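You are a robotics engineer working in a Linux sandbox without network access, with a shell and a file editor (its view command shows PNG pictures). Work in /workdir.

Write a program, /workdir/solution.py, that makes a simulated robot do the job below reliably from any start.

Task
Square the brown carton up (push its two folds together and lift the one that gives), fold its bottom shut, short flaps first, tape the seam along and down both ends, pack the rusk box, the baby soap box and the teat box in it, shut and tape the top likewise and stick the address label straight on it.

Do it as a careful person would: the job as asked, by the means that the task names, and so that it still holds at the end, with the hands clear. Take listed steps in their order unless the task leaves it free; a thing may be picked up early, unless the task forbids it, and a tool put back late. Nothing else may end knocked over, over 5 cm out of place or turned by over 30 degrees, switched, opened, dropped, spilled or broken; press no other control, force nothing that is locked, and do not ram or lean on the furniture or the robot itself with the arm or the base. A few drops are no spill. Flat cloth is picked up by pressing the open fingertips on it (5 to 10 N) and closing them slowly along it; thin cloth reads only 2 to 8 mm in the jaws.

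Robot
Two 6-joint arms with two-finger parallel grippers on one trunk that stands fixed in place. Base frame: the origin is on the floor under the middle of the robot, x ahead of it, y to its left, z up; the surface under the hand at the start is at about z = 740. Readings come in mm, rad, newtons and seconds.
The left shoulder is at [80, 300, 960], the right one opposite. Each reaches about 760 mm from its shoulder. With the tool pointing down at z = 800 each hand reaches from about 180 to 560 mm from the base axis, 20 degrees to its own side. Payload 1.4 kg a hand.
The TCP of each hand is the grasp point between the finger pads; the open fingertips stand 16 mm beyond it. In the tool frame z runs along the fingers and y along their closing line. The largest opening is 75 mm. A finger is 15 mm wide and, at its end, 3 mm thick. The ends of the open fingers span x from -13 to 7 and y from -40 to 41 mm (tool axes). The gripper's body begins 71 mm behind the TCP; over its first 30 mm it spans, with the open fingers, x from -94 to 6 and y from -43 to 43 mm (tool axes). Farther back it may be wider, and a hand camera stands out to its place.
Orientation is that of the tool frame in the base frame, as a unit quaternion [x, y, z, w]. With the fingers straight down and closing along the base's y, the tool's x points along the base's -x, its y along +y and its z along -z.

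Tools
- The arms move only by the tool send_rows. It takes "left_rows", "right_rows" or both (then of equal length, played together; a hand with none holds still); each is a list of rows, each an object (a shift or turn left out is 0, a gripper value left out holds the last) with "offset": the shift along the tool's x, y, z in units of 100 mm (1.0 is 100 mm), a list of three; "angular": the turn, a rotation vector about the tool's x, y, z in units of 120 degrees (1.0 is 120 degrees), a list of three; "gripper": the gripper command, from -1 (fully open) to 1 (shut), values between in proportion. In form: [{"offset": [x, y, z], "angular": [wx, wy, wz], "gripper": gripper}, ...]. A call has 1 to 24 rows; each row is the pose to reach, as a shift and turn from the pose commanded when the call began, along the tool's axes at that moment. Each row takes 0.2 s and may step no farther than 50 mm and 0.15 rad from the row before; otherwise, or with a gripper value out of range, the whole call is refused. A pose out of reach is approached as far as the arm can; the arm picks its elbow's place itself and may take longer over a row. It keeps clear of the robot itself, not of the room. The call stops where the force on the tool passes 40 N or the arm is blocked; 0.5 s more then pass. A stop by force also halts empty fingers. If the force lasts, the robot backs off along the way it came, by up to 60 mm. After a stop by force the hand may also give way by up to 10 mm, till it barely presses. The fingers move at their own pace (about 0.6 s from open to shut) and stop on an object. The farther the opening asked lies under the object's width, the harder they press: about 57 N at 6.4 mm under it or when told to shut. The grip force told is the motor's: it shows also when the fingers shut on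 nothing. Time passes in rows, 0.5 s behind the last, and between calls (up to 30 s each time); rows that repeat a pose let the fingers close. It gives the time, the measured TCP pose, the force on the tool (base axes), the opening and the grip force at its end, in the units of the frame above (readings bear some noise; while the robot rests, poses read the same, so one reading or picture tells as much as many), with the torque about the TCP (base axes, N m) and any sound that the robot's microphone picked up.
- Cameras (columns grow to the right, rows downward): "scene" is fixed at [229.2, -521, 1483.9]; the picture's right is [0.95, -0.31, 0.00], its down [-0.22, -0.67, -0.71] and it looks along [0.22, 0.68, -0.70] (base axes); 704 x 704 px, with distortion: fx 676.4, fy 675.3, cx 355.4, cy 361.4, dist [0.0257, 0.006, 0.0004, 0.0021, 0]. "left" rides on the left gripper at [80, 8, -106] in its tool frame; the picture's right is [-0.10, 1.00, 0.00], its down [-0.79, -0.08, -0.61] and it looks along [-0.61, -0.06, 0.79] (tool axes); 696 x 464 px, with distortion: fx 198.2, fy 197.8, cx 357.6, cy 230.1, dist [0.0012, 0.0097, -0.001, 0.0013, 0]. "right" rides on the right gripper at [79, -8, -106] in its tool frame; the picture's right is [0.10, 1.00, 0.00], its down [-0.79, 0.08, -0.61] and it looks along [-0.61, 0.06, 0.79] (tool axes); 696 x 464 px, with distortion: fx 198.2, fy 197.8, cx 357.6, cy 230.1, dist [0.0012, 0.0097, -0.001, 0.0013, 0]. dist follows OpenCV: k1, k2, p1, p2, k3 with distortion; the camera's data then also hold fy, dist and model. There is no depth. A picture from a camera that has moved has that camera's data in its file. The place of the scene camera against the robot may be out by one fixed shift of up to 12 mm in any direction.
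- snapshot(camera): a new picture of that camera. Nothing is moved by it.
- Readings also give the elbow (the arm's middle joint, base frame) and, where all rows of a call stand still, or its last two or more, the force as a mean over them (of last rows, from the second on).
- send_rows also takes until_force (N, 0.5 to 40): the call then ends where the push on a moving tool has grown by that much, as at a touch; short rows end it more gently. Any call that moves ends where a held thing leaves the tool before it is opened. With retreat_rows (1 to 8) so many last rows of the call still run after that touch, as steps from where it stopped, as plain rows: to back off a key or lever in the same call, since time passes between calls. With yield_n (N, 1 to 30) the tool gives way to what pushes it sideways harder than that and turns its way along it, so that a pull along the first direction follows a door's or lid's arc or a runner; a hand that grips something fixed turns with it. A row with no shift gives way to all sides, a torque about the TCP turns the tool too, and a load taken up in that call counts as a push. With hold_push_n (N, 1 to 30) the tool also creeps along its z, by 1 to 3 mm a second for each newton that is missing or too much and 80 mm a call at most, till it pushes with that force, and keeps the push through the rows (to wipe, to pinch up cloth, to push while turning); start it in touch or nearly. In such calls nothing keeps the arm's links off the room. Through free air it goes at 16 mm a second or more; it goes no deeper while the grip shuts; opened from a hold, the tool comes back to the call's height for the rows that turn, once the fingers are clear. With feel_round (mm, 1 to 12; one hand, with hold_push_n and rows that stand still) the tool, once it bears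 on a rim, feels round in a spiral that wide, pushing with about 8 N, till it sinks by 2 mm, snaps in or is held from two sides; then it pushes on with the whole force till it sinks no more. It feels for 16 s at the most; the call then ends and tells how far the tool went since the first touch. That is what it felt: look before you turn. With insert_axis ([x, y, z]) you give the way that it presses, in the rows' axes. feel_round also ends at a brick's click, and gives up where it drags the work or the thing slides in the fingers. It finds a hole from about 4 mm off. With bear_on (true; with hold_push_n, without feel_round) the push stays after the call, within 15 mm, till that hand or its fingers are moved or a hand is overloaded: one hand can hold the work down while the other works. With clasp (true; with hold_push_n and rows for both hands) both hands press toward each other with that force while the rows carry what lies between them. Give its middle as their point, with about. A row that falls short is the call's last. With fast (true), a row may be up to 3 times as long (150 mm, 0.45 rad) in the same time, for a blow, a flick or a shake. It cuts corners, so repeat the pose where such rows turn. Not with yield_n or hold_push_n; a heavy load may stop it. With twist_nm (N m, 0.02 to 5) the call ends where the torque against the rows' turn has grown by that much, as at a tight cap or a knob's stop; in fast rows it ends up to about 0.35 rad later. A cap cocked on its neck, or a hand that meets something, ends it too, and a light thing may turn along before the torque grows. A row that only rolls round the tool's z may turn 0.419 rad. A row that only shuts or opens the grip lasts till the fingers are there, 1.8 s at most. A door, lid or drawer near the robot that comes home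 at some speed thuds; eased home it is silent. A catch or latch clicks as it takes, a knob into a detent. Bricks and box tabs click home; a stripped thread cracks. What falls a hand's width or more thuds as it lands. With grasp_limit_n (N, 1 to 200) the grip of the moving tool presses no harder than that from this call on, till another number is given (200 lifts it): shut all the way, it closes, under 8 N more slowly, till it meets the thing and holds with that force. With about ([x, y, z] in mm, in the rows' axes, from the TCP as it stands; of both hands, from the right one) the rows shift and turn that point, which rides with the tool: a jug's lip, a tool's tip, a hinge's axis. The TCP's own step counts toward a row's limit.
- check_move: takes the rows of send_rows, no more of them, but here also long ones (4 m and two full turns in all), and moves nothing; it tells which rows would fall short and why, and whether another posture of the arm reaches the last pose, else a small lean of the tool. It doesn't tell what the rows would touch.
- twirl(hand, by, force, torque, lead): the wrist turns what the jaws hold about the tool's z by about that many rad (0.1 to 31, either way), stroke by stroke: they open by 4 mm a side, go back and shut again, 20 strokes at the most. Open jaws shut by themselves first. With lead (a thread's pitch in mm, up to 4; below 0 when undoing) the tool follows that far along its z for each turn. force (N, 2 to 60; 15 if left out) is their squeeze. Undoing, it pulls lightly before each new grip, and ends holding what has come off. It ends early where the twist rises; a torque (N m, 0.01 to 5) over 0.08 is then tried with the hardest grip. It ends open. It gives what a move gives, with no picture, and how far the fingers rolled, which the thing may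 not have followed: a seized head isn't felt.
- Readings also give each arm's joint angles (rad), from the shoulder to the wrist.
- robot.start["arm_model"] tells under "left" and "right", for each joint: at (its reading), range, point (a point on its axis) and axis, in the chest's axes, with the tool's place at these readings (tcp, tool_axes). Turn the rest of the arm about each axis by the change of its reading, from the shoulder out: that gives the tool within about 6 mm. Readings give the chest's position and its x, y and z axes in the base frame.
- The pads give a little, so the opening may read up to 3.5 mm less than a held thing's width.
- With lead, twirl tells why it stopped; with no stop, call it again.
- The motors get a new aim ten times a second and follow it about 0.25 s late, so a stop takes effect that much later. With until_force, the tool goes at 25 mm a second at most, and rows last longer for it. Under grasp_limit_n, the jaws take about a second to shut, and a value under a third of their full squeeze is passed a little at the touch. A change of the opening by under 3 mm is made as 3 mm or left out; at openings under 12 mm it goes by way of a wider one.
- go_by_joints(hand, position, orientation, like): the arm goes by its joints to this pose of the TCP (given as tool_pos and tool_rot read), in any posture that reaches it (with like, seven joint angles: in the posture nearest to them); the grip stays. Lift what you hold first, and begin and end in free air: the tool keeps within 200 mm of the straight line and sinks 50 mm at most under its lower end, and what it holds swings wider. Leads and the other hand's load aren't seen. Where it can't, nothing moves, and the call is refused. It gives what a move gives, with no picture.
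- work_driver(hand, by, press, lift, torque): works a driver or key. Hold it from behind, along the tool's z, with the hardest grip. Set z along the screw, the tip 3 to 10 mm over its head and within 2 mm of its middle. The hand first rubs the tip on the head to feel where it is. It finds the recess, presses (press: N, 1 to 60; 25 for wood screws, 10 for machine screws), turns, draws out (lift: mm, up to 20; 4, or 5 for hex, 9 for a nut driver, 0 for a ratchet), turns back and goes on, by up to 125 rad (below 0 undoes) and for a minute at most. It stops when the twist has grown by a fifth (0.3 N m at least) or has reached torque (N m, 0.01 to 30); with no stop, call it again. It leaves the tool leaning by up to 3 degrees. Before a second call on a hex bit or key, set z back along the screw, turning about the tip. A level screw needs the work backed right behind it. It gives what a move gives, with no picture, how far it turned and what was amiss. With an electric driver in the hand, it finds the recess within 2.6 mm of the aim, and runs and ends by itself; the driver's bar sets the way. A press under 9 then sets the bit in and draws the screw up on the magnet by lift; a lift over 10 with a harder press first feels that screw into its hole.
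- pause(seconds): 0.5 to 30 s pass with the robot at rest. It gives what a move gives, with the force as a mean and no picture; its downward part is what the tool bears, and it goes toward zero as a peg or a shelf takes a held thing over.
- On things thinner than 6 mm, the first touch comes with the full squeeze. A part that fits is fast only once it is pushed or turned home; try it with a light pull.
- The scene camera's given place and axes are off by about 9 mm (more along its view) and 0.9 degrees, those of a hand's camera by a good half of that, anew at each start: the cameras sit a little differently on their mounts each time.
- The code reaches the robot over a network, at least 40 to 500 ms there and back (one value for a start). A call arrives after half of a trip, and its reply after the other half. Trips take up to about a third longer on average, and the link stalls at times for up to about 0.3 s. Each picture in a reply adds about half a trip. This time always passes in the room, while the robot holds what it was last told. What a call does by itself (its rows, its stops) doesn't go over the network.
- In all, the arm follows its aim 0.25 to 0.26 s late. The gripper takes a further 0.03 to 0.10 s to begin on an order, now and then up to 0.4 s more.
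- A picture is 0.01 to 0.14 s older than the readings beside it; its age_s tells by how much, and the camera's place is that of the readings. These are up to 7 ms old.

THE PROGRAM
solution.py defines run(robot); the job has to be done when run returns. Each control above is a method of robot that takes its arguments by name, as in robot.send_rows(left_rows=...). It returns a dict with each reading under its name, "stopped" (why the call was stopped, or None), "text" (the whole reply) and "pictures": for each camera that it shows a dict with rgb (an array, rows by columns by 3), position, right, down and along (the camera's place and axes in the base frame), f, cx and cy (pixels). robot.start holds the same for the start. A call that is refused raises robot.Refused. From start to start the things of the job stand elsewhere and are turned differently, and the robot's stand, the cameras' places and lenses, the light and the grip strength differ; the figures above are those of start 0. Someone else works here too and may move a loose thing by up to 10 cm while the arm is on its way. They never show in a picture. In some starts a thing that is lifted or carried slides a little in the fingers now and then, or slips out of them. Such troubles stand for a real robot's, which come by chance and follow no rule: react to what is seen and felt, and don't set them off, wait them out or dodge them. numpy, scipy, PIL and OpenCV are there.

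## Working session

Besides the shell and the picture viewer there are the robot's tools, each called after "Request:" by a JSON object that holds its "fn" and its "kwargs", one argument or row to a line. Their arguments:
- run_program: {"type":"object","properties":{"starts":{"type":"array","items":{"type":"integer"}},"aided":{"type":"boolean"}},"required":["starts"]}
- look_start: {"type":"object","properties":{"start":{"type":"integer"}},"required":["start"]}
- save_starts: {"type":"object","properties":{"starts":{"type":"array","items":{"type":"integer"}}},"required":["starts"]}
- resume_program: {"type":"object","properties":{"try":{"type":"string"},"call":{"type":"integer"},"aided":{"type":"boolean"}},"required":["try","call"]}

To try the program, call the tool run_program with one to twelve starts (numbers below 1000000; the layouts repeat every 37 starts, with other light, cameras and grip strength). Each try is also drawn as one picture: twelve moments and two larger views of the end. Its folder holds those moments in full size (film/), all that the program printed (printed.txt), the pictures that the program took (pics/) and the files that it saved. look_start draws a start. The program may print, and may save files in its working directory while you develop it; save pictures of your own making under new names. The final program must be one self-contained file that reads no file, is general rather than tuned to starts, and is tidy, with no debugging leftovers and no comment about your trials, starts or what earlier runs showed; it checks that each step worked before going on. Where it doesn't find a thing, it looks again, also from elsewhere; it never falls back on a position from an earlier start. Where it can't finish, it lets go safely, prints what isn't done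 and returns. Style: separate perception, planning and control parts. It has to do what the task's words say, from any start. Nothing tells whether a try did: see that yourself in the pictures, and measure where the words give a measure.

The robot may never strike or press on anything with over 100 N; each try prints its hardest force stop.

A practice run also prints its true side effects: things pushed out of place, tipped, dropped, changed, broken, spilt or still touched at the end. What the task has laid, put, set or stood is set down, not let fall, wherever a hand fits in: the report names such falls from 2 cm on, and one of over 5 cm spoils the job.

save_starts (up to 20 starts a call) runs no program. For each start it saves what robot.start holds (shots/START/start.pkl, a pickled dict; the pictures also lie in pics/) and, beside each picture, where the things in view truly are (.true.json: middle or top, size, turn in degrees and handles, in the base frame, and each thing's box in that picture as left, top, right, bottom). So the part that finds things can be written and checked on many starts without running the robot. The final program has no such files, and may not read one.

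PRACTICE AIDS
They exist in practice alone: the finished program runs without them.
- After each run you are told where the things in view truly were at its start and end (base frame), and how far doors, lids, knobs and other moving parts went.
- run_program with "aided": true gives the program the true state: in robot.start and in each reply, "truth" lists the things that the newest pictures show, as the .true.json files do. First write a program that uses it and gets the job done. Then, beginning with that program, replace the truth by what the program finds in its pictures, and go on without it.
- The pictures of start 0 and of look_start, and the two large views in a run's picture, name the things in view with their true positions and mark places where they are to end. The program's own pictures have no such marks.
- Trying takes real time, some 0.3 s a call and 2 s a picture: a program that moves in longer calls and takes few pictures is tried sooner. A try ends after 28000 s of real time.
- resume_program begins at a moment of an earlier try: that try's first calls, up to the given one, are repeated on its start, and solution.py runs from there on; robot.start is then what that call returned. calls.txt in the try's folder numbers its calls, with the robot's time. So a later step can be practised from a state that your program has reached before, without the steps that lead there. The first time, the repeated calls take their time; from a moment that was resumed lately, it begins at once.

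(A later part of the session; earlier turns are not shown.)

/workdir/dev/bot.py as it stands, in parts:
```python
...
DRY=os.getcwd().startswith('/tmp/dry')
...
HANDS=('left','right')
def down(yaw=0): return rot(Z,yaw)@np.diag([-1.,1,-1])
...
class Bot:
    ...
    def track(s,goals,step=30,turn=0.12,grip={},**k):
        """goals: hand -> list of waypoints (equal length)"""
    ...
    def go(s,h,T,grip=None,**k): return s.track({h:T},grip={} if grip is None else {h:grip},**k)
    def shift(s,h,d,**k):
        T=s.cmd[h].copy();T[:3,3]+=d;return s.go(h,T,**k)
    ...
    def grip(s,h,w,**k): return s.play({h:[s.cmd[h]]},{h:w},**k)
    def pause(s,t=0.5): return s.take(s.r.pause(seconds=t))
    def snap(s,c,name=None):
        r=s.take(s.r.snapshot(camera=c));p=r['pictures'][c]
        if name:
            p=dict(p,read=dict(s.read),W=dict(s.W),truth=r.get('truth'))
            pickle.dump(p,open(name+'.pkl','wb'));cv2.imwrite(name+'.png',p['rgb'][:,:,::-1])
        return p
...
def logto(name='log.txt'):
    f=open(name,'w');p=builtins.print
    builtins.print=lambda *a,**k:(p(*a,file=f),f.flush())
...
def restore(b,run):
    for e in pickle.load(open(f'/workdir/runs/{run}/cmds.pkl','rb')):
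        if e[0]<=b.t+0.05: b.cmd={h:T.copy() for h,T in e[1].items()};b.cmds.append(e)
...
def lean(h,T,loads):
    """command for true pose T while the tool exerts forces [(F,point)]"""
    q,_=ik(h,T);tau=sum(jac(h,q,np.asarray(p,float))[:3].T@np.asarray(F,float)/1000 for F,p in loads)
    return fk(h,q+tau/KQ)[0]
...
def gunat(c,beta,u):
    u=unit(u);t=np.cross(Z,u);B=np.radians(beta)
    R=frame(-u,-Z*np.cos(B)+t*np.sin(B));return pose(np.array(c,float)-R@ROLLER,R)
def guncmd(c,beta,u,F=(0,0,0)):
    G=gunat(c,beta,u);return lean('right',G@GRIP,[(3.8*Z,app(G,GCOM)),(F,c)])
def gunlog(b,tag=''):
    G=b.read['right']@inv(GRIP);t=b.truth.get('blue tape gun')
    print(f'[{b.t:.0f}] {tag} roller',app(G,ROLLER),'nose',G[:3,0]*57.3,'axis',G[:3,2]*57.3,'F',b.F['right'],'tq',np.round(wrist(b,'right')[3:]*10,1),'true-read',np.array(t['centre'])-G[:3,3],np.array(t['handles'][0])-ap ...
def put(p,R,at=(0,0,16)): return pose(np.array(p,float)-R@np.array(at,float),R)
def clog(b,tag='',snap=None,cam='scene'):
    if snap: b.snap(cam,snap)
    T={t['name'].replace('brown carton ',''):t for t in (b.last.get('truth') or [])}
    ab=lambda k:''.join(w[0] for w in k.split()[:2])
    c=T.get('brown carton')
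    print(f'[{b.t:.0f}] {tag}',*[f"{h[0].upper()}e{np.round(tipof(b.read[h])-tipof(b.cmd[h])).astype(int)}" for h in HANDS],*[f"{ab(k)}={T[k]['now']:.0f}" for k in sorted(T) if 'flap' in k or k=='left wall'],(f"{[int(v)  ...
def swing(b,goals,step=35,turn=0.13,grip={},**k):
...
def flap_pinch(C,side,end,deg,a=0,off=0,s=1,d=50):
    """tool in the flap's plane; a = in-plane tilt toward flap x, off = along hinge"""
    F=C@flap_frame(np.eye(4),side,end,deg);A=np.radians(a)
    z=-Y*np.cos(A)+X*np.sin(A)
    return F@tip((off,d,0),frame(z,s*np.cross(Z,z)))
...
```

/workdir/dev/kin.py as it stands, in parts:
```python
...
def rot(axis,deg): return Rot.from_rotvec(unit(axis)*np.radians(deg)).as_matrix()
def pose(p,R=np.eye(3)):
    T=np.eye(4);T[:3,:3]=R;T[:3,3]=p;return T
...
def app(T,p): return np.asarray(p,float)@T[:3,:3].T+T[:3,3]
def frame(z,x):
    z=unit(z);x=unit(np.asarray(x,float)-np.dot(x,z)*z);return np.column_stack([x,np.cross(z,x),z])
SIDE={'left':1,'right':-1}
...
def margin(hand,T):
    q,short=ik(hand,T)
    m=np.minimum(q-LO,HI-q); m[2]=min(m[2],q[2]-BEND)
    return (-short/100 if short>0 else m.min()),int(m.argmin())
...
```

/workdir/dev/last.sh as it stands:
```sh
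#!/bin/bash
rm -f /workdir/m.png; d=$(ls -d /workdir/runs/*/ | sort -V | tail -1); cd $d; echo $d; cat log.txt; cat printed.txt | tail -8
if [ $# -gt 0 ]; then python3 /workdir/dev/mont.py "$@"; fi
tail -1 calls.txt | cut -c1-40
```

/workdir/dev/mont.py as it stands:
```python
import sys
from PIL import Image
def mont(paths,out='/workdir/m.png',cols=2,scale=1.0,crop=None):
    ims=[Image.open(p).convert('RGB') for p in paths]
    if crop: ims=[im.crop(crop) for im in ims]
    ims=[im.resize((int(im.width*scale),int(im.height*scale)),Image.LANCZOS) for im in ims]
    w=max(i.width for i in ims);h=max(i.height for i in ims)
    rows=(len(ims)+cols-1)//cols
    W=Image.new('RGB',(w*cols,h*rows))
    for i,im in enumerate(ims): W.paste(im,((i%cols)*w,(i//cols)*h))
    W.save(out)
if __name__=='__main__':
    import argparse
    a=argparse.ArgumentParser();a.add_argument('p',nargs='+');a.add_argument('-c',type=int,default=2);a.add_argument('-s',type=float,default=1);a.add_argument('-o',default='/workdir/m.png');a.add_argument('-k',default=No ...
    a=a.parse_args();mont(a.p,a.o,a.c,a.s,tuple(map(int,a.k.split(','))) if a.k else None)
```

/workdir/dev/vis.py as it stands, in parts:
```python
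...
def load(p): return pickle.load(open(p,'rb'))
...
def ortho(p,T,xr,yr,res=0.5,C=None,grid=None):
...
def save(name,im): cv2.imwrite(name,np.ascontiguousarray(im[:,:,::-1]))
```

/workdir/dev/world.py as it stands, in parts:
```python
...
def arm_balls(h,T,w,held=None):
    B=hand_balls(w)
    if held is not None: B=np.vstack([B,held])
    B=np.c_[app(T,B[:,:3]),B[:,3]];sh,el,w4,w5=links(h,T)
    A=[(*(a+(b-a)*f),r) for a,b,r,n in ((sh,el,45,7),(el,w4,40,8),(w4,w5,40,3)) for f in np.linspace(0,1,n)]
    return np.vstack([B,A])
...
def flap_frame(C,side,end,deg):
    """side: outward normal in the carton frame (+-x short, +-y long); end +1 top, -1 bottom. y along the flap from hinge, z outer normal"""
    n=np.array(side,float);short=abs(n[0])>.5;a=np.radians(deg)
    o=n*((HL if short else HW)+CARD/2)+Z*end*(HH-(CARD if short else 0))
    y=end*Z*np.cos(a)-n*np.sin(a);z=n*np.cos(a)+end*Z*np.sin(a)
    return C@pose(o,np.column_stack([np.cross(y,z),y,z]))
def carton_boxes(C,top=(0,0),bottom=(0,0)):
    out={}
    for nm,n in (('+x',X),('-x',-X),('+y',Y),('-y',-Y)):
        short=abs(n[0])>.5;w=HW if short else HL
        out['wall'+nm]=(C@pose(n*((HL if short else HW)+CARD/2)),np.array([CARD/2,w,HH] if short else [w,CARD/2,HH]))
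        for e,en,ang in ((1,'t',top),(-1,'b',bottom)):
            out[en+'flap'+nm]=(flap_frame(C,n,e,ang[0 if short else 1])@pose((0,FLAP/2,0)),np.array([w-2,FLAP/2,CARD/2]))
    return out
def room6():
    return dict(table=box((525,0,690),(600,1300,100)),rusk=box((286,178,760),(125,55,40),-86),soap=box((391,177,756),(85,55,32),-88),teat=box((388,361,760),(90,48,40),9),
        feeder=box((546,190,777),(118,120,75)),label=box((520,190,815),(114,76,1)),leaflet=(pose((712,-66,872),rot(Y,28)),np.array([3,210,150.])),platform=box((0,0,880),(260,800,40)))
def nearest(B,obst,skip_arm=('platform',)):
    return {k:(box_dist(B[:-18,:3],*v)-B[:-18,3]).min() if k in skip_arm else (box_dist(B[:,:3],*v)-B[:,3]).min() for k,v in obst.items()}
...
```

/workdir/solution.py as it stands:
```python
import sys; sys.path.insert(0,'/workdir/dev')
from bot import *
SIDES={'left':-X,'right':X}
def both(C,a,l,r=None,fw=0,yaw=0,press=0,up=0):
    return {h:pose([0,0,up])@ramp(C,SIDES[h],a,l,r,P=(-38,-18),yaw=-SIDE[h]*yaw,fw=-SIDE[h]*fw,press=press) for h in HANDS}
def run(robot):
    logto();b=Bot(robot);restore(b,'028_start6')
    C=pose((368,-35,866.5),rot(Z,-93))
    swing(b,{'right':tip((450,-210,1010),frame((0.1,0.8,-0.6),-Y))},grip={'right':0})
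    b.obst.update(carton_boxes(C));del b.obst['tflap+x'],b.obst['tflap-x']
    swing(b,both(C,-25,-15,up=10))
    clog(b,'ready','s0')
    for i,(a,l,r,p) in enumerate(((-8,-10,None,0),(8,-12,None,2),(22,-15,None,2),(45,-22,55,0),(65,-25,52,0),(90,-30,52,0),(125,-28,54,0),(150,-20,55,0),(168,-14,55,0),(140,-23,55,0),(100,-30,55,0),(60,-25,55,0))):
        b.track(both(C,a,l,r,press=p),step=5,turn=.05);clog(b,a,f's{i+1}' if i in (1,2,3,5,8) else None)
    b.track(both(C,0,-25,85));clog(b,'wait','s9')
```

View /workdir/m.png

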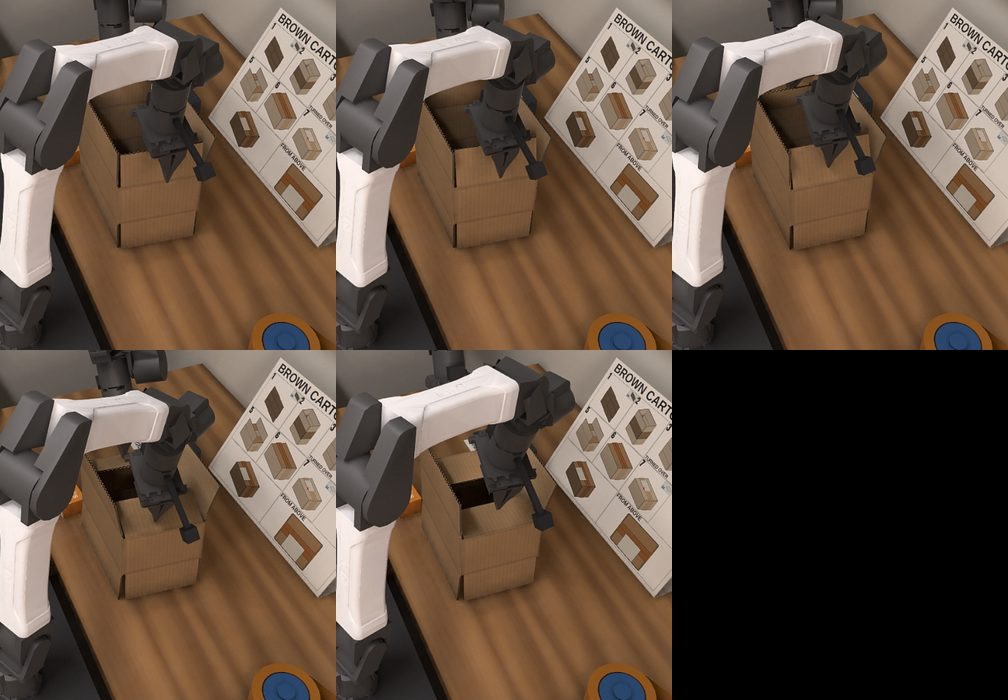

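```bash
cd /workdir
ls runs/014_start6/*.png runs/016_start6/*.png runs/018_start6/*.png runs/019_start6/*.png | tr '\n' ' '; cat runs/019_start6/solution.py; cat > /tmp/a.py <<'E'
import sys; sys.path.insert(0,'/workdir/dev')
from vis import *
from PIL import Image
p=load('runs/014_start6/a1.pkl');G=pose((414,-451,790),rot(Z,-6))
a=ortho(p,G,(-20,180),(-80,80),0.4)
p=load('runs/014_start6/a0.pkl');b=ortho(p,G,(-20,180),(-80,80),0.4)
save('m.png',np.hstack([a,b]))
E
python3 /tmp/a.py
```

```text
runs/014_start6/a0.png runs/014_start6/a1.png runs/014_start6/a2.png runs/014_start6/a3.png runs/014_start6/a4.png runs/014_start6/a5.png runs/014_start6/a6.png runs/014_start6/film.png runs/014_start6/s.png runs/016_start6/film.png runs/016_start6/l0.png runs/016_start6/l1.png runs/016_start6/l2.png runs/016_start6/l3.png runs/016_start6/l4.png runs/016_start6/s2.png runs/016_start6/s25.png runs/016_start6/s3.png runs/016_start6/s40.png runs/016_start6/s55.png runs/016_start6/s70.png runs/016_start6/s85.png runs/018_start6/film.png runs/018_start6/l0.png runs/018_start6/p0.png runs/018_start6/p1.png runs/018_start6/p2.png runs/018_start6/q0.png runs/018_start6/q1.png runs/018_start6/q2.png runs/018_start6/r0.png runs/018_start6/r1.png runs/018_start6/r2.png runs/019_start6/film.png runs/019_start6/p0.png runs/019_start6/p1.png runs/019_start6/p2.png runs/019_start6/q0.png runs/019_start6/q1.png runs/019_start6/q2.png runs/019_start6/r0.png runs/019_start6/r1.png runs/019_start6/r2.png import sys; sys.path.insert(0,'/workdir/dev')
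from bot import *
def run(robot):
    logto();b=Bot(robot);restore(b,'014_start6')
    LV=pose((350,75,850),frame([0.1,-0.7,-0.7],[-1,0,0]))
    b.go('left',[pose((350,200,900),down(0)),LV],grip=0)
    u=Y;t=np.cross(Z,u);c0=np.array([395,-10,0.])
    at=lambda s,z:c0+s*t+z*Z
    b.go('right',[guncmd((420,-200,820),0,rot(Z,60)@X),guncmd(at(0,805),0,u)]);gunlog(b,'air')
    for i,be in enumerate((0,-25,35)):
        b.go('right',guncmd(at(0,790),be,u),step=10);f=10
        b.go('right',guncmd(at(0,768),be,u,(0,0,-f)),step=4);gunlog(b,be);b.snap('left',f'p{i}')
        b.go('right',guncmd(at(40,768),be,u,(0,0,-f)),step=4);gunlog(b,be);b.snap('left',f'q{i}')
        b.go('right',guncmd(at(50,800),be,u),step=4);gunlog(b,'up');b.snap('left',f'r{i}');b.state()
```

View /workdir/m.png

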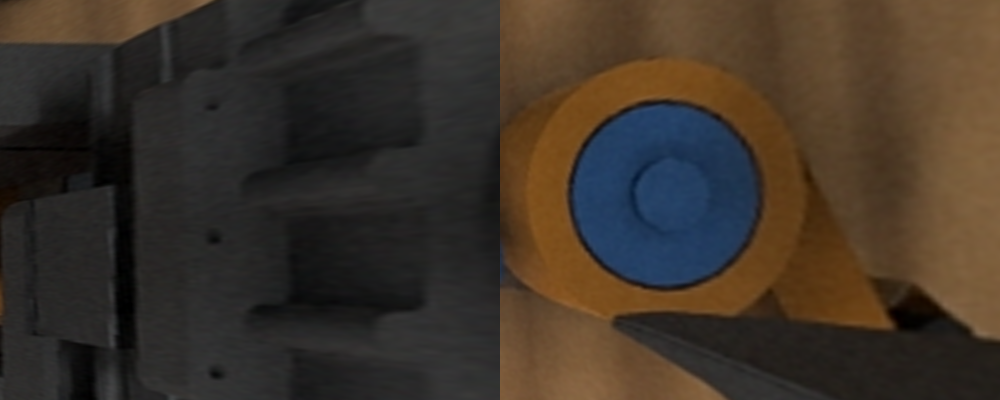

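```bash
cd /workdir; cat > /tmp/a.py <<'E'
import sys; sys.path.insert(0,'/workdir/dev')
from vis import *
import json,glob
from PIL import Image
ims=[]
for s in range(37):
    d=json.load(open(f'shots/{s}/pics/000_scene.true.json'))
    for t in d['things']:
        if t['name']=='blue tape gun' and 'box' in t:
            l,tp,r,b=t['box']
            if r<700 and b<700: ims.append((-(r-l)*(b-tp),s,t['box']))
print(sorted(ims))
out=[]
for _,s,(l,t,r,b) in sorted(ims)[:2]:
    im=Image.open(f'shots/{s}/pics/000_scene.png').crop((l-10,t-10,r+10,b+10));k=620/im.width;out.append(im.resize((620,int(im.height*k)),Image.LANCZOS))
for f in ('runs/019_start6/p0.png','runs/019_start6/r1.png'):
    out.append(Image.open(f).crop((200,40,510,300)).resize((620,520),Image.LANCZOS))
W=Image.new('RGB',(1240,1040))
for i,im in enumerate(out): W.paste(im,(620*(i%2),520*(i//2)))
W.save('m.png')
E
python3 /tmp/a.py
```

```text
[]
```

View /workdir/m.png

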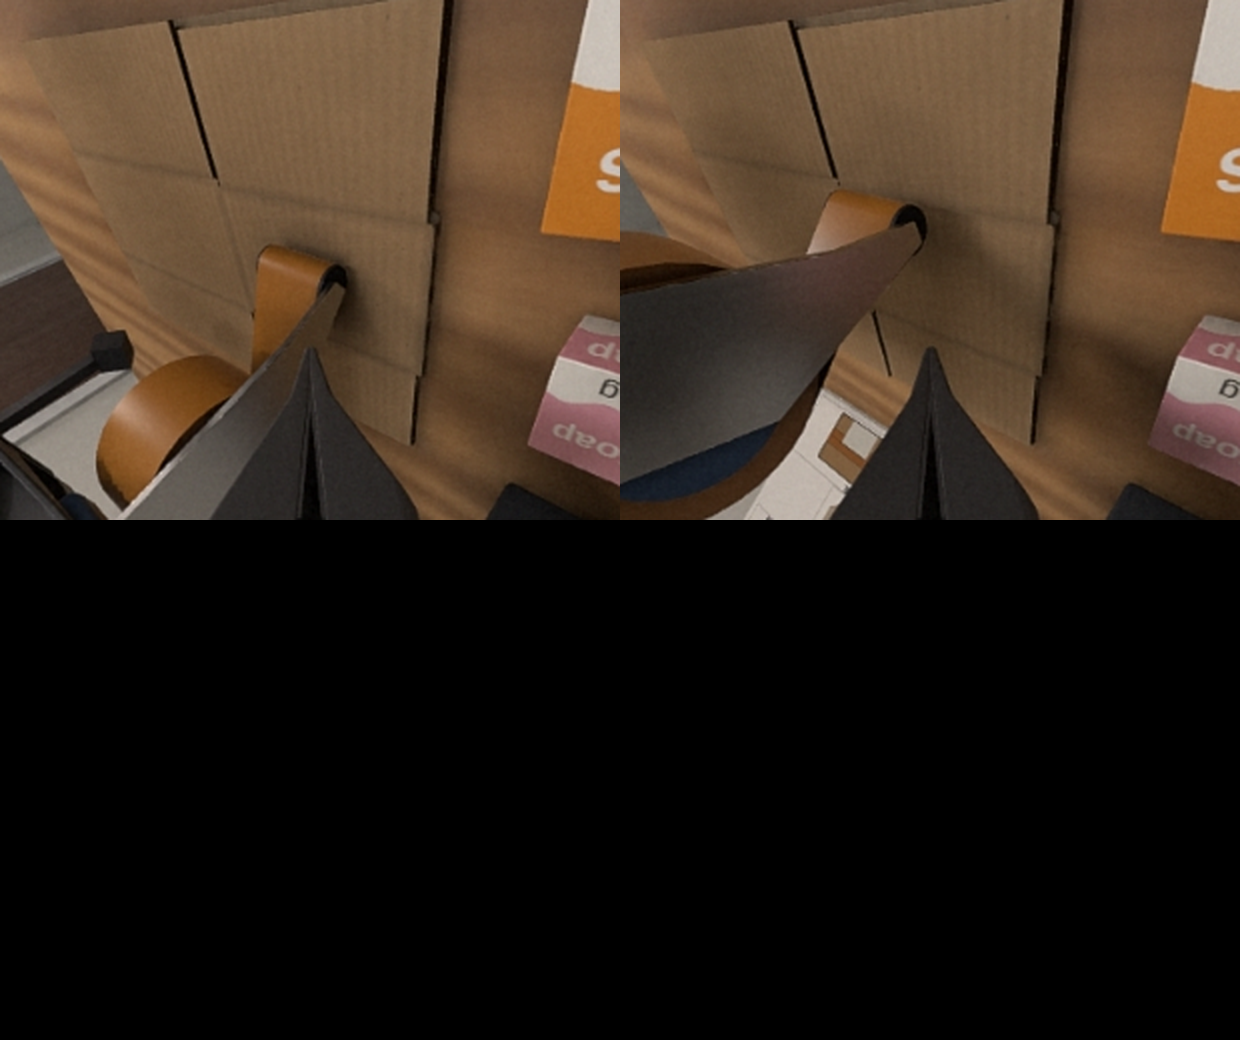

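```bash
cd /workdir; cat > /tmp/a.py <<'E'
import sys; sys.path.insert(0,'/workdir/dev')
from vis import *
import glob
o=[]
for f in ('a3','a4'):
    p=load(f'runs/014_start6/{f}.pkl');t=[t for t in p['truth'] if t['name']=='blue tape gun'][0]
    G=pose(np.array(t['centre'])+[0,0,0],rot(Z,t['yaw']));o.append(ortho(p,G,(-170,190),(-90,90),0.6))
a=np.hstack(o)
b=cv2.imread('runs/014_start6/s.png')[:,:,::-1];c=cv2.imread('runs/014_start6/a6.png')[:,:,::-1]
d=np.hstack([b[240:704,200:704],c])
save('m.png',np.vstack([a,d]))
E
python3 /tmp/a.py
```

```text
(no output)
```

View /workdir/m.png

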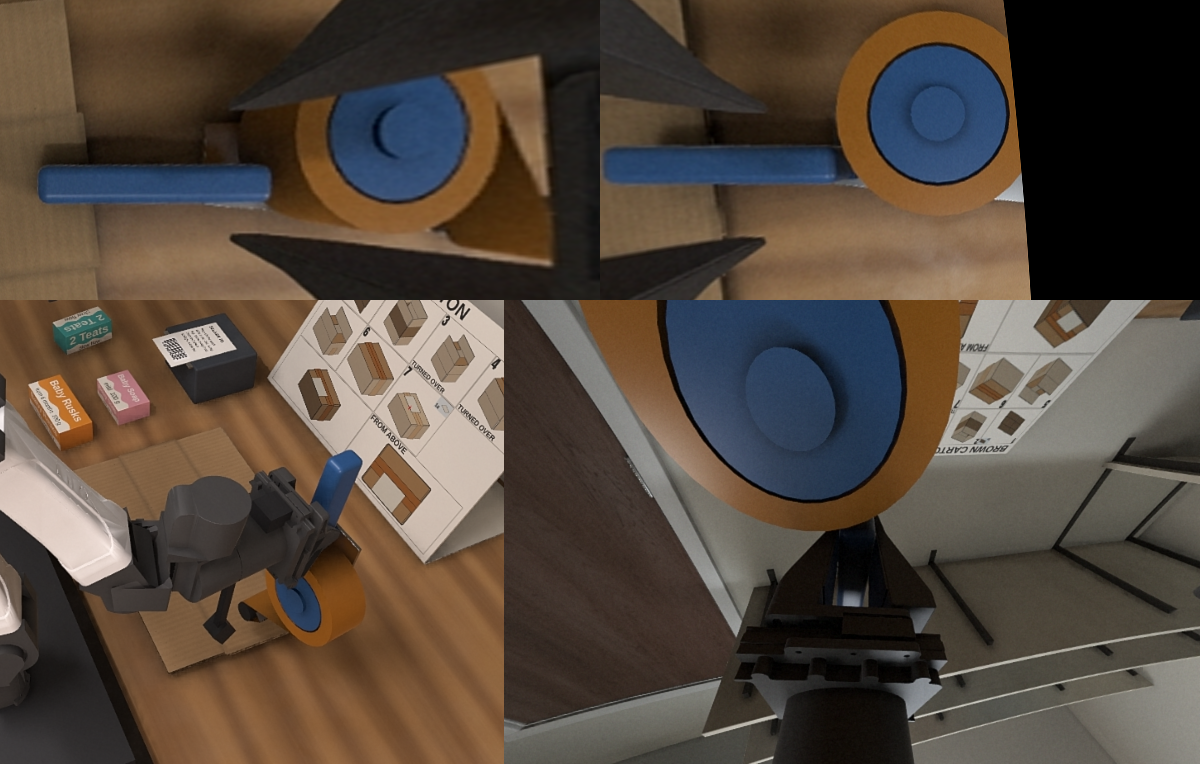

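```bash
cd /workdir; cat > /tmp/a.py <<'E'
import sys; sys.path.insert(0,'/workdir/dev')
from bot import *
def rng(c,u,gam):
    GR=pose((-34,-17,-7),rot(Y,-gam)@down(180))
    ok=[be for be in range(-130,70,10) if margin('right',gunat(c,be,u)@GR)[0]>.08 and nearest(arm_balls('right',gunat(c,be,u)@GR,22),{'platform':room6()['platform']})['platform']>35]
    return f'{min(ok)}..{max(ok)}'+('' if len(ok)==(max(ok)-min(ok))//10+1 else '*') if ok else '-'
print(rot(Y,-20)@down(180))
for gam in (0,20):
 for top in (920,847):
  for cx,cy in ((381,-36),(440,-36),(400,-110)):
   for ua in (0,30,60,90):
    u=rot(Z,ua)@X;t=np.cross(Z,u);c=np.array([cx,cy,top])
    print(gam,top,cx,cy,'u',ua,*[rng(c+s*t+z*Z,u,gam) for s,z in ((-126,-50),(-120,10),(0,12),(120,10),(126,-60))],sep='\t')
E
python3 /tmp/a.py
```

```text
[[ 0.9 -0.   0.3]
 [-0.  -1.   0. ]
 [ 0.3 -0.  -0.9]]
0	920	381	-36	u	0	-90..30	-110..50	-110..50	-70..60	-70..50
0	920	381	-36	u	30	-70..60	-90..60	-80..60	-80..60	-60..40
0	920	381	-36	u	60	-60..60	-80..60	-80..60	-80..60	-50..50
0	920	381	-36	u	90	-70..30	-80..30	-60..60	-60..60	-30..60
0	920	440	-36	u	0	-100..50	-110..60	-110..60	-50..60	-60..50
0	920	440	-36	u	30	-70..60	-90..60	-90..60	-80..60	-60..50
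0	920	440	-36	u	60	-70..60	-80..60	-80..60	-80..60	-50..60
0	920	440	-36	u	90	-70..10	-90..10	-80..60	-60..60	-40..60
0	920	400	-110	u	0	-70..50	-90..60	-110..50	-110..60	-110..40
0	920	400	-110	u	30	-60..60	-80..60	-80..60	-80..60	-60..40
0	920	400	-110	u	60	-60..60	-80..60	-70..60	-80..60	-50..60
0	920	400	-110	u	90	-	-80..-70	-60..-30	-50..0	-30..0
0	847	381	-36	u	0	-60..0	-90..20	-110..40	-70..40	-60..30
0	847	381	-36	u	30	-40..40	-60..60	-60..50	-60..40	-110..20*
0	847	381	-36	u	60	-40..60	-60..60	-60..60	-50..50	-20..20
0	847	381	-36	u	90	-50..30	-60..30	-50..60	-30..60	-10..60
0	847	440	-36	u	0	-80..20	-100..40	-110..40	-60..50	-60..30
0	847	440	-36	u	30	-50..60	-70..60	-70..60	-60..50	-110..30*
0	847	440	-36	u	60	-50..60	-60..60	-60..60	-50..60	-30..40
0	847	440	-36	u	90	-60..10	-70..10	-60..60	-40..60	-30..60
0	847	400	-110	u	0	-40..0	-70..40	-110..30	-110..40	-100..20
0	847	400	-110	u	30	-40..60	-60..60	-60..50	-60..40	-40..10
0	847	400	-110	u	60	-40..60	-60..60	-50..60	-50..60	0..20
0	847	400	-110	u	90	-	-	-50..-30	-30..0	-10..0
20	920	381	-36	u	0	-70..60	-70..60	-50..60	-20..60	-20..60
20	920	381	-36	u	30	-80..60	-90..60	-80..60	-80..60	-60..60
20	920	381	-36	u	60	-70..50	-80..40	-80..60	-80..60	-50..60
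20	920	381	-36	u	90	-70..0	-80..-10	-70..20	-70..60	-50..60
20	920	440	-36	u	0	-90..60	-90..60	-70..60	-10..60	-20..60
20	920	440	-36	u	30	-80..60	-90..60	-90..60	-80..60	-70..60
20	920	440	-36	u	60	-70..20	-80..10	-80..60	-80..60	-60..60
20	920	440	-36	u	90	-70..-10	-80..-20	-70..10	-70..40	-50..50
20	920	400	-110	u	0	-90..60	-90..60	-70..60	-40..60	-40..60
20	920	400	-110	u	30	-80..60	-80..60	-80..60	-80..60	-60..60
20	920	400	-110	u	60	-70..30	-80..20	-80..60	-80..60	-50..60
20	920	400	-110	u	90	-70..-10	-80..-10	-70..0	-60..20	-40..30
20	847	381	-36	u	0	-70..50	-70..60	-60..50	-20..60	-30..50
20	847	381	-36	u	30	-70..60	-70..60	-70..60	-60..60	-30..50
20	847	381	-36	u	60	-60..60	-70..60	-60..60	-50..60	-20..60
20	847	381	-36	u	90	-60..10	-70..0	-50..30	-50..60	-30..60
20	847	440	-36	u	0	-90..50	-90..60	-70..60	-20..60	-30..50
20	847	440	-36	u	30	-80..60	-80..60	-70..60	-70..60	-100..60*
20	847	440	-36	u	60	-60..30	-70..30	-70..60	-60..60	-40..60
20	847	440	-36	u	90	-70..-10	-70..-10	-60..10	-50..50	-40..50
20	847	400	-110	u	0	-80..60	-90..60	-70..60	-50..60	-50..50
20	847	400	-110	u	30	-60..60	-70..60	-70..60	-60..60	-50..60
20	847	400	-110	u	60	-60..30	-70..30	-70..60	-50..60	-30..60
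20	847	400	-110	u	90	-60..0	-70..0	-50..10	-40..30	-30..40
```

```bash
cd /workdir; cat >> dev/bot.py <<'E'
def longpush(C,h,side,deg,r=60,tilt=45,fw=10,off=0,out=0,M=340):
    F=C@flap_frame(np.eye(4),side,1,deg);s=SIDE[h];Rc=C[:3,:3]
    o=-s*Rc[:,0];z=-Z*np.cos(np.radians(tilt))-o*np.sin(np.radians(tilt));R=rot(Rc[:,0],fw)@frame(z,o)
    p=app(F,(0,r,3.3+out))+off*o;T=put(p,R,(-3,0,16))
    return lean(h,T,[(-F[:3,2]*M/r*np.clip(deg/15,0,1)*(out<=0),p)])
def gunpose(b):
    t=b.truth['blue tape gun'];return pose(t['centre'],rot(Z,t['yaw']))
def up(T,d): return pose([0,0,d])@T
def fetch_gun(b):
    swing(b,{'right':pose((380,-430,920),down(0))},grip={'right':50});b.snap('right')
    G=gunpose(b);A=pose((-72,-17,-7),down(0))
    b.go('right',up(G@A,60));b.go('right',G@A,step=10);b.grip('right',0)
    G2=pose((400,-440,769),rot(Z,-95))
    b.go('right',[up(G@A,30),up(G2@A,30)],step=15,turn=.1);b.go('right',G2@A,step=5)
    b.grip('right',50);b.shift('right',[0,0,90]);b.snap('right')
    G=gunpose(b);B=GRIP
    swing(b,{'right':up(G@B,90)});b.go('right',G@B,step=10);b.grip('right',0)
    b.go('right',up(G@B,200),step=15)
E
cat > solution.py <<'E'
import sys; sys.path.insert(0,'/workdir/dev')
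from bot import *
def run(robot):
    logto();b=Bot(robot);restore(b,'033_start6')
    C=pose((381,-36,866.5),rot(Z,-92))
    def both(a,**k): return {'left':longpush(C,'left',-Y,a,fw=0,**k),'right':longpush(C,'right',Y,a,fw=15,**k)}
    b.obst.update(carton_boxes(C,top=(94,0)))
    b.track({h:pose([0,SIDE[h]*30,25])@b.cmd[h] for h in HANDS})
    swing(b,{h:up(T,50) for h,T in both(0,out=35).items()});b.track(both(0,out=35))
    del b.obst['tflap+y'],b.obst['tflap-y']
    clog(b,'ready','s0')
    for i,a in enumerate((0,20,45,70,90)):
        b.track(both(a),step=5,turn=.05);clog(b,a,f's{i+1}')
    b.track(both(45,out=12),step=8);clog(b,'off')
    b.track({h:up(T,40) for h,T in both(30,out=12).items()},step=15);clog(b,'off','s6')
    fetch_gun(b)
    swing(b,{'right':guncmd((381,-230,900),20,X)});b.snap('scene','s7');gunlog(b)
E
python3 dev/dry.py 033_start6 102
```

```text
line 9 m0.73 {'l:tflap-y': -1, 'r:tflap+y': -1}
line 13 m0.84 {'arms': -6}
line 13 m0.86 {'arms': -11}
line 13 m0.88 {'arms': -12}
line 13 m0.91 {'arms': -14}
line 13 m0.93 {'arms': -15, 'r:tflap+x': 1}
line 14 m0.86 {'arms': -13, 'l:wall-y': 9, 'r:tflap+x': 7}
line 15 m0.71 {'arms': -7}
line 16 m0.35 {'arms': -5}
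line 16 m0.78 {'r:table': 7}
line 16 m0.94 {'r:table': 7}
line 16 m0.73 {'r:table': 7}
line 16 m0.73 {'r:table': 7}
    try: runpy.run_path('/workdir/solution.py')['run'](f);P('dry ok t',round(f.t),'lowest margin',round(f.low,3))
  File "/workdir/solution.py", line 16, in run
    if margin(h,g[min(j,len(g)-1)])[0]<0: raise RuntimeError(f'out of reach goal {h} {j} {margin(h,g[min(j,len(g)-1)])}')
RuntimeError: out of reach goal right 0 (np.float64(-0.6604858604168897), 5)
```

```bash
cd /workdir; sed -i 's/r=60,tilt=45/r=60,tilt=55/' dev/bot.py; sed -i 's/guncmd((381,-230,900),20,X)/guncmd((381,-185,900),0,X)/; s/b.track({h:pose(\[0,SIDE\[h\]\*30,25\])@b.cmd\[h\] for h in HANDS})/b.track({h:pose([0,SIDE[h]*60,25])@b.cmd[h] for h in HANDS})/; s/swing(b,{h:up(T,50) for h,T in both(0,out=35).items()})/swing(b,{h:up(T,50) for h,T in both(0,out=35,off=150).items()});b.track(both(0,out=35,off=120))/' solution.py; python3 dev/dry.py 033_start6 102
```

```text
line 9 m0.52 {'l:tflap-y': 10, 'r:tflap+y': 10}
line 9 m0.63 {'l:tflap-y': -1, 'r:tflap+y': -1}
line 13 m0.74 {'arms': -3}
line 13 m0.75 {'arms': -2}
line 13 m0.80 {'l:tflap-x': 4, 'l:wall-y': 9, 'r:tflap+x': 0}
line 14 m0.79 {'arms': -11, 'l:wall-y': 7, 'r:tflap+x': 1}
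line 15 m0.78 {'arms': 0}
line 16 m0.78 {'r:table': 7}
line 16 m0.94 {'r:table': 7}
line 16 m0.73 {'r:table': 7}
line 16 m0.73 {'r:table': 7}
    try: runpy.run_path('/workdir/solution.py')['run'](f);P('dry ok t',round(f.t),'lowest margin',round(f.low,3))
  File "/workdir/solution.py", line 16, in run
    if margin(h,g[min(j,len(g)-1)])[0]<0: raise RuntimeError(f'out of reach goal {h} {j} {margin(h,g[min(j,len(g)-1)])}')
RuntimeError: out of reach goal right 0 (np.float64(-0.6604858604168897), 5)
```

```bash
cd /workdir; sed -i 's/G=gunpose(b);B=GRIP/G=G2 if DRY else gunpose(b);B=GRIP/' dev/bot.py; sed -i 's/for h in HANDS})$/for h in HANDS},grip=dict(left=0,right=0))/; s/b.snap(.scene.,.s7.);gunlog(b)/b.snap("scene","s7")/' solution.py; python3 dev/dry.py 033_start6 102
```

```text
line 13 m0.79 {'arms': 10}
line 13 m0.80 {'l:tflap-x': 5, 'r:tflap+x': 2}
line 14 m0.79 {'r:tflap+x': 8}
line 16 m0.78 {'r:table': 7}
line 16 m0.94 {'r:table': 7}
line 16 m0.73 {'r:table': 7}
line 16 m0.73 {'r:table': 7}
line 16 m0.39 {'r:table': 7}
line 16 m0.39 {'r:table': 7}
dry ok t 229 lowest margin 0.08
```

Request:
{"fn": "resume_program", "kwargs": {
  "try": "033_start6",
  "call": 102,
  "aided": true
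}}

```text
start 6: the program ran to its end; ended at 236 s after 35 calls; force stops 1, the hardest at 42 N; side effects: tape gun is still touched; picture: runs/034_start6/film.png
truly, at the start (base frame, mm): brown carton middle [386.0, -45.0, 742.0], turned -90.0 degrees; rusk box middle [286.0, 178.0, 760.0], turned -86.0 degrees; brown carton inside top [341.0, -45.0, 818.0], turned -90.0 degrees; baby soap box middle [391.0, 177.0, 756.0], turned -88.0 degrees; teat box middle [388.0, 361.0, 760.0], turned -171.0 degrees; address label middle [520.0, 190.0, 815.0], turned -90.0 degrees; brown carton left bottom flap middle [301.0, -10.0, 748.0], turned to 0.0 degrees (shut 90.0, open 0.0); brown carton front bottom flap middle [297.0, -45.0, 742.0], turned to 0.0 degrees (shut 90.0, open 0.0); brown carton left wall middle [386.0, -10.0, 748.0], turned to 2.0 degrees (shut 90.0, open 0.0); brown carton back bottom flap middle [297.0, -195.0, 751.0], turned to 0.0 degrees (shut 90.0, open 0.0); brown carton back wall middle [386.0, -195.0, 751.0], turned to 178.0 degrees (shut 90.0, open 0.0); brown carton left top flap middle [471.0, -10.0, 748.0], turned to 0.0 degrees (shut 90.0, open 0.0); brown carton right bottom flap middle [301.0, -230.0, 744.0], turned to -0.0 degrees (shut 90.0, open 0.0); brown carton front top flap middle [475.0, -45.0, 742.0], turned to 0.0 degrees (shut 90.0, open 0.0); brown carton right wall middle [386.0, -230.0, 744.0], turned to 2.0 degrees (shut 90.0, open 0.0); label feeder middle [546.0, 190.0, 777.0], turned -90.0 degrees
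truly, at the end (base frame, mm): brown carton middle [248.0, 57.0, 866.0], turned -87.0 degrees; rusk box middle [266.0, 233.0, 760.0], turned -86.0 degrees; brown carton inside top [325.0, 60.0, 911.0], turned -87.0 degrees; baby soap box middle [376.0, 218.0, 756.0], turned -81.0 degrees; teat box middle [388.0, 361.0, 760.0], turned -171.0 degrees; address label middle [520.0, 190.0, 815.0], turned -90.0 degrees; blue tape gun middle [382.0, -232.0, 1016.0], turned 156.0 degrees; brown carton right bottom flap middle [329.0, -15.0, 914.0], turned to 88.9 degrees (shut 90.0, open 0.0); brown carton front bottom flap middle [271.0, 58.0, 948.0], turned to 37.0 degrees (shut 90.0, open 0.0); brown carton back bottom flap middle [402.0, 61.0, 955.0], turned to -0.6 degrees (shut 90.0, open 0.0); brown carton right wall middle [331.0, -53.0, 866.0], turned to 88.7 degrees (shut 90.0, open 0.0); brown carton left bottom flap middle [321.0, 132.0, 914.0], turned to 89.0 degrees (shut 90.0, open 0.0); brown carton back wall middle [402.0, 61.0, 866.0], turned to 91.3 degrees (shut 90.0, open 0.0); brown carton right top flap middle [330.0, -54.0, 781.0], turned to -1.4 degrees (shut 90.0, open 0.0); brown carton left wall middle [319.0, 171.0, 866.0], turned to 88.7 degrees (shut 90.0, open 0.0); brown carton front top flap middle [246.0, 56.0, 778.0], turned to -3.1 degrees (shut 90.0, open 0.0)
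truly, parts that move: brown carton left bottom flap turns from 90 (shut) to 0 (open) degrees: 0 at the start, 0 to 160.7 on the way, 89 at the end; brown carton front bottom flap turns from 90 (shut) to 0 (open) degrees: 0 at the start, -9.4 to 57.9 on the way, 37 at the end; brown carton left wall turns from 90 (shut) to 0 (open) degrees: 2 at the start, 2 to 92.4 on the way, 88.7 at the end; brown carton back bottom flap turns from 90 (shut) to 0 (open) degrees: 0 at the start, -16.9 to 22.5 on the way, -0.6 at the end; brown carton back wall turns from 90 (shut) to 0 (open) degrees: 178 at the start, 87.6 to 178 on the way, 91.3 at the end; brown carton left top flap turns from 90 (shut) to 0 (open) degrees: 0 at the start, 0 to 1.5 on the way, 1.3 at the end; brown carton right bottom flap turns from 90 (shut) to 0 (open) degrees: -0 at the start, -0 to 160.5 on the way, 88.9 at the end; brown carton front top flap turns from 90 (shut) to 0 (open) degrees: 0 at the start, -4.8 to 1 on the way, -3.1 at the end
```

```bash
cd /workdir; dev/last.sh s0.png s2.png s3.png s5.png s6.png s7.png -c 3 -s 0.7 -k 170,150,650,650
```

```text
/workdir/runs/034_start6/
[174] ready Le[-9  1 -6] Re[-2  1 -6] bb=-14 bt=7 fb=-0 ft=-4 lb=89 lw=92 rb=89 rt=-1 [291, 11, 867] y-77 t90
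[177] 0 Le[-17   2  -6] Re[16 -2 -5] bb=-2 bt=7 fb=14 ft=-4 lb=89 lw=92 rb=89 rt=-1 [290, 11, 866] y-77 t90
[180] 20 Le[-21   1  -9] Re[31 -2  3] bb=18 bt=7 fb=35 ft=-4 lb=89 lw=92 rb=89 rt=-1 [287, 22, 866] y-78 t90
[183] 45 Le[-30  -4  -2] Re[39  0 10] bb=22 bt=5 fb=58 ft=0 lb=89 lw=92 rb=89 rt=-1 [279, 21, 866] y-78 t90
[186] 70 Le[-10  -3  -5] Re[ 8  3 -2] bb=-7 bt=6 fb=37 ft=-3 lb=89 lw=92 rb=96 rt=-1 [236, 55, 872] y-91 t92
[188] 90 Le[-4 -6  2] Re[14  5  6] bb=-7 bt=10 fb=37 ft=-3 lb=103 lw=92 rb=124 rt=-1 [242, 55, 871] y-91 t92
[192] off Le[-4  0 -8] Re[-2  2 -8] bb=-1 bt=7 fb=37 ft=-3 lb=89 lw=89 rb=89 rt=-1 [248, 57, 867] y-87 t90
[194] off Le[-3 -1 -8] Re[-1  2 -7] bb=-1 bt=7 fb=37 ft=-3 lb=89 lw=89 rb=89 rt=-1 [248, 57, 866] y-87 t90
137 235.8 s snapshot
```

View /workdir/m.png

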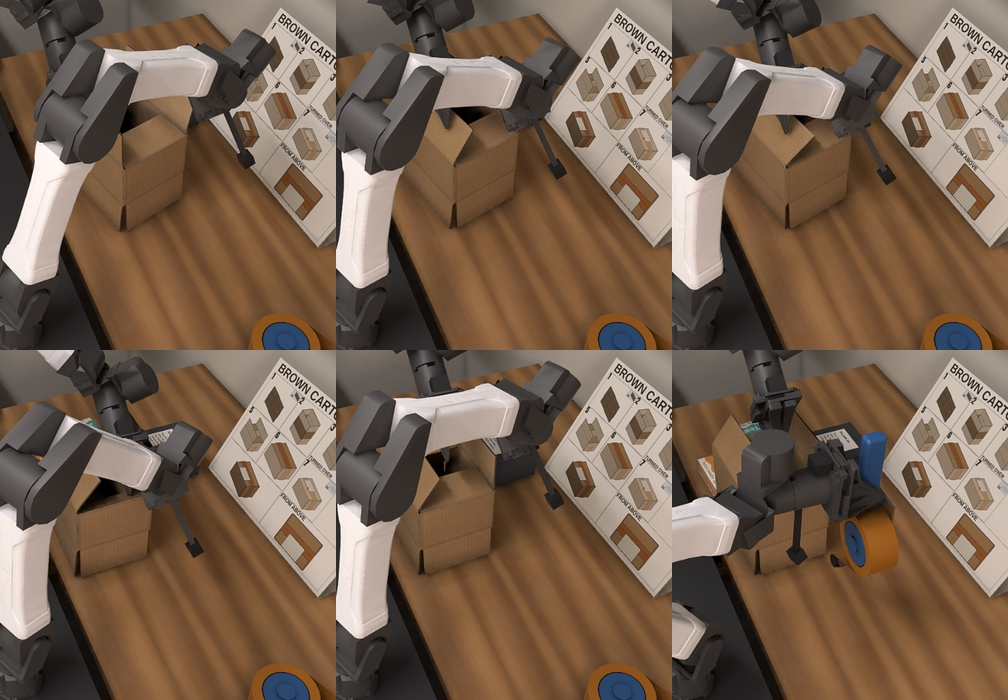

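```bash
cd /workdir; cat > /tmp/a.py <<'E'
import sys; sys.path.insert(0,'/workdir/dev')
from bot import *
for cz,cx,cy,cyaw in ((866.5,400,-40,-90),(797,400,-40,-90),(866.5,420,-40,-75),(797,420,-40,-75),(866.5,420,-40,-105),(797,420,-40,-105)):
 C=pose((cx,cy,cz),rot(Z,cyaw));print(cz,cx,cy,cyaw)
 for nm,side in (('front',-Y),('back',Y)):
  key={'front':'-y','back':'+y'}[nm];ob=carton_boxes(C,top=(90,0));del ob['tflap'+key],ob['tflap+x'],ob['tflap-x'];ob['table']=room6()['table']
  for h in HANDS:
    res=[]
    for a in (45,60,75,90,105,120):
      for sg in (1,-1):
        for s in (1,-1):
          ok=[]
          for deg in range(0,91,10):
            T=flap_pinch(C,side,1,deg,a*sg,-sg*88,s,d=58);m=margin(h,T)[0]
            if m<.08: ok.append(False);continue
            B=arm_balls(h,T,4);c=min(nearest(B,ob).values())
            ok.append(c>4 and nearest(B,{'platform':room6()['platform']})['platform']>35)
          i0=ok.index(True) if True in ok else 9
          if i0<=1:
            n=i0
            while n<10 and ok[n]: n+=1
            res.append((10*(n-1),-10*i0,a*sg,s))
    print('  ',nm,h,sorted(res)[::-1][:5])
E
python3 /tmp/a.py
```

```text
866.5 400 -40 -90
   front left [(70, 0, 90, -1), (60, 0, 75, -1), (40, 0, 60, -1), (30, 0, 45, -1)]
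   front right [(40, 0, -75, -1), (30, 0, -60, -1), (30, 0, -75, 1), (20, 0, -45, 1), (20, 0, -45, -1)]
   back left [(80, 0, -60, -1), (70, 0, -45, -1), (70, 0, -75, 1), (70, 0, -90, 1), (50, 0, -45, 1)]
   back right [(80, 0, 75, 1), (80, 0, 60, 1), (70, 0, 75, -1), (70, 0, 45, 1), (50, 0, 60, -1)]
797 400 -40 -90
   front left [(60, 0, 75, -1), (50, 0, 60, -1), (40, 0, 45, -1)]
   front right [(50, 0, -75, -1), (40, 0, -45, -1), (40, 0, -60, -1), (40, 0, -75, 1), (30, 0, -45, 1)]
   back left [(70, 0, -45, -1), (70, 0, -60, -1), (60, 0, -75, 1), (50, 0, -45, 1), (50, 0, -60, 1)]
   back right [(80, 0, 75, 1), (70, 0, 75, -1), (70, 0, 60, 1), (70, 0, 45, 1), (50, 0, 60, -1)]
866.5 420 -40 -75
   front left [(70, 0, 90, -1), (70, 0, 75, -1), (50, 0, 60, -1), (50, 0, 45, -1)]
   front right [(0, 0, -45, 1), (0, 0, -45, -1), (0, 0, -60, -1)]
   back left [(70, 0, -75, 1), (60, 0, -90, 1), (50, 0, -45, 1), (50, 0, -60, 1)]
   back right [(70, -10, 45, 1), (50, -10, 45, -1)]
797 420 -40 -75
   front left [(70, 0, 75, -1), (50, 0, 60, -1), (50, 0, 45, -1)]
   front right [(10, 0, -45, 1), (10, 0, -45, -1), (10, 0, -60, -1), (0, 0, -60, 1)]
   back left [(50, 0, -45, 1), (50, 0, -60, 1), (50, 0, -75, 1), (20, 0, -90, 1)]
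   back right [(80, -10, 60, 1), (70, -10, 45, 1), (50, -10, 60, -1), (50, -10, 45, -1)]
866.5 420 -40 -105
   front left [(10, 0, 75, 1), (10, 0, 60, 1), (10, 0, 60, -1), (10, 0, 45, 1), (10, 0, 45, -1)]
   front right [(60, 0, -75, 1), (60, 0, -90, 1), (50, 0, -60, 1), (40, 0, -45, 1)]
   back left [(80, -10, -60, -1), (80, -10, -75, -1), (70, -10, -45, -1), (70, -10, -75, 1), (50, -10, -45, 1)]
   back right [(70, 0, 75, -1), (70, 0, 60, 1), (70, 0, 45, 1), (50, 0, 90, -1), (50, 0, 60, -1)]
797 420 -40 -105
   front left [(20, 0, 75, 1), (20, 0, 75, -1), (20, 0, 60, 1), (20, 0, 60, -1), (20, 0, 45, 1)]
   front right [(60, 0, -75, 1), (50, 0, -45, 1), (50, 0, -60, 1)]
   back left [(80, 0, -60, -1), (80, -10, -75, -1), (70, 0, -45, -1), (70, -10, -75, 1), (50, 0, -60, 1)]
   back right [(60, 0, 60, 1), (60, 0, 45, 1), (50, 0, 75, -1), (50, 0, 60, -1), (50, 0, 45, -1)]
```

```bash
cd /workdir; cat >> dev/bot.py <<'E'
def hold(C,y,x=0,z=0,F=0,tilt=40,fw=0):
    """left fingertips on the seam, y along the carton toward the left"""
    Rc=C[:3,:3];o=-Rc[:,0];R=rot(Rc[:,0],fw)@frame(-Z*np.cos(np.radians(tilt))-o*np.sin(np.radians(tilt)),o)
    p=app(C,(-y,x,50.5+3.5+z));return lean('left',put(p,R,(7,0,16)),[(-F*Z,p)])
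E
cat > solution.py <<'E'
import sys; sys.path.insert(0,'/workdir/dev')
from bot import *
def run(robot):
    logto();b=Bot(robot)
    if DRY: restore(b,'033_start6')
    C=pose((381,-36,866.5),rot(Z,-92))
    def back(a,off=88,r=58): return flap_pinch(C,Y,1,a,65,-off,1,r)
    def front(a,off=88,r=58): return flap_pinch(C,-Y,1,a,80,-off,-1,r)
    b.obst.update(carton_boxes(C,top=(94,0)))
    b.track({h:pose([0,SIDE[h]*80,25])@b.cmd[h] for h in HANDS},grip=dict(left=0,right=0))
    swing(b,{'right':back(-8,150,80),'left':front(0,150,70)},grip=dict(left=40,right=40))
    del b.obst['tflap+y'],b.obst['tflap-y']
    b.track({'right':back(-8),'left':front(0)},step=12);clog(b,'ready','s0')
    b.track({'right':back(-4),'left':front(0)},grip=dict(left=0,right=0));b.pause();clog(b,'grip');print(b.W)
    for i,(a,c) in enumerate(((20,20),(40,40),(60,55),(80,65))):
        b.track({'right':back(a),'left':front(c)},step=8,turn=.08);clog(b,a,f's{i+1}')
    b.go('left',front(45),grip=25);b.go('left',front(40,150));clog(b,'left off','s5')
    swing(b,{'left':[hold(C,130,-20,90),hold(C,0,-20,75)]},grip={'left':75})
    b.go('left',[hold(C,0,-20,40),hold(C,0,-5,15,8)],step=8);clog(b,'land')
    b.go('left',hold(C,0,0,5,12),grip=55,step=5);clog(b,'hold','s6')
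    b.grip('right',16);b.go('right',back(80,150),step=15);clog(b,'right off')
    b.go('left',hold(C,0,0,0,16),step=5);clog(b,'hold','s7')
    b.obst.update(carton_boxes(C,top=(90,90)))
    fetch_gun(b)
    swing(b,{'right':guncmd((381,-185,900),0,X)});clog(b,'gun','s8')
E
python3 dev/dry.py 033_start6 102
```

```text
line 10 m0.05 {}
line 11 m0.02 {}
line 16 m0.04 {'r:wall+x': 7, 'r:tflap+x': 8}
    try: runpy.run_path('/workdir/solution.py')['run'](f);P('dry ok t',round(f.t),'lowest margin',round(f.low,3))
  File "/workdir/solution.py", line 17, in run
    if m[i][0]<0: raise RuntimeError(f'out of reach {h} {i} {m[i]} {p[i][:3,3]} {np.degrees(ik(h,p[i])[0])}')
RuntimeError: out of reach left 2 (np.float64(-0.016931737012458203), 3) [349.1 131.  963.6] [  2.5  31.7  97.3  89.    9.7 -87.9]
```

```bash
cd /workdir; sed -i "s/b.go('left',front(45),grip=25);b.go('left',front(40,150))/b.go('left',front(40),grip=25);b.go('left',front(25,135))/" solution.py; python3 dev/dry.py 033_start6 102
```

```text
line 10 m0.05 {}
line 11 m0.02 {}
line 16 m0.04 {'r:wall+x': 7, 'r:tflap+x': 8}
line 21 m0.17 {'r:wall+x': 1, 'r:tflap+x': 0}
line 21 m0.20 {'r:wall+x': 2, 'r:tflap+x': 2}
line 22 m0.74 {'l:tflap-x': 5}
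line 24 m0.78 {'r:table': 7}
line 24 m0.94 {'r:table': 7}
line 24 m0.73 {'r:table': 7}
line 24 m0.73 {'r:table': 7}
line 24 m0.39 {'r:table': 7}
line 24 m0.39 {'r:table': 7}
dry ok t 243 lowest margin 0.015
```

```bash
cd /workdir; sed -i "s/hold(C,0,0,5,12)/hold(C,0,0,11,9)/; s/hold(C,0,-5,15,8)/hold(C,0,-5,20,6)/" solution.py
```

```text
(no output)
```

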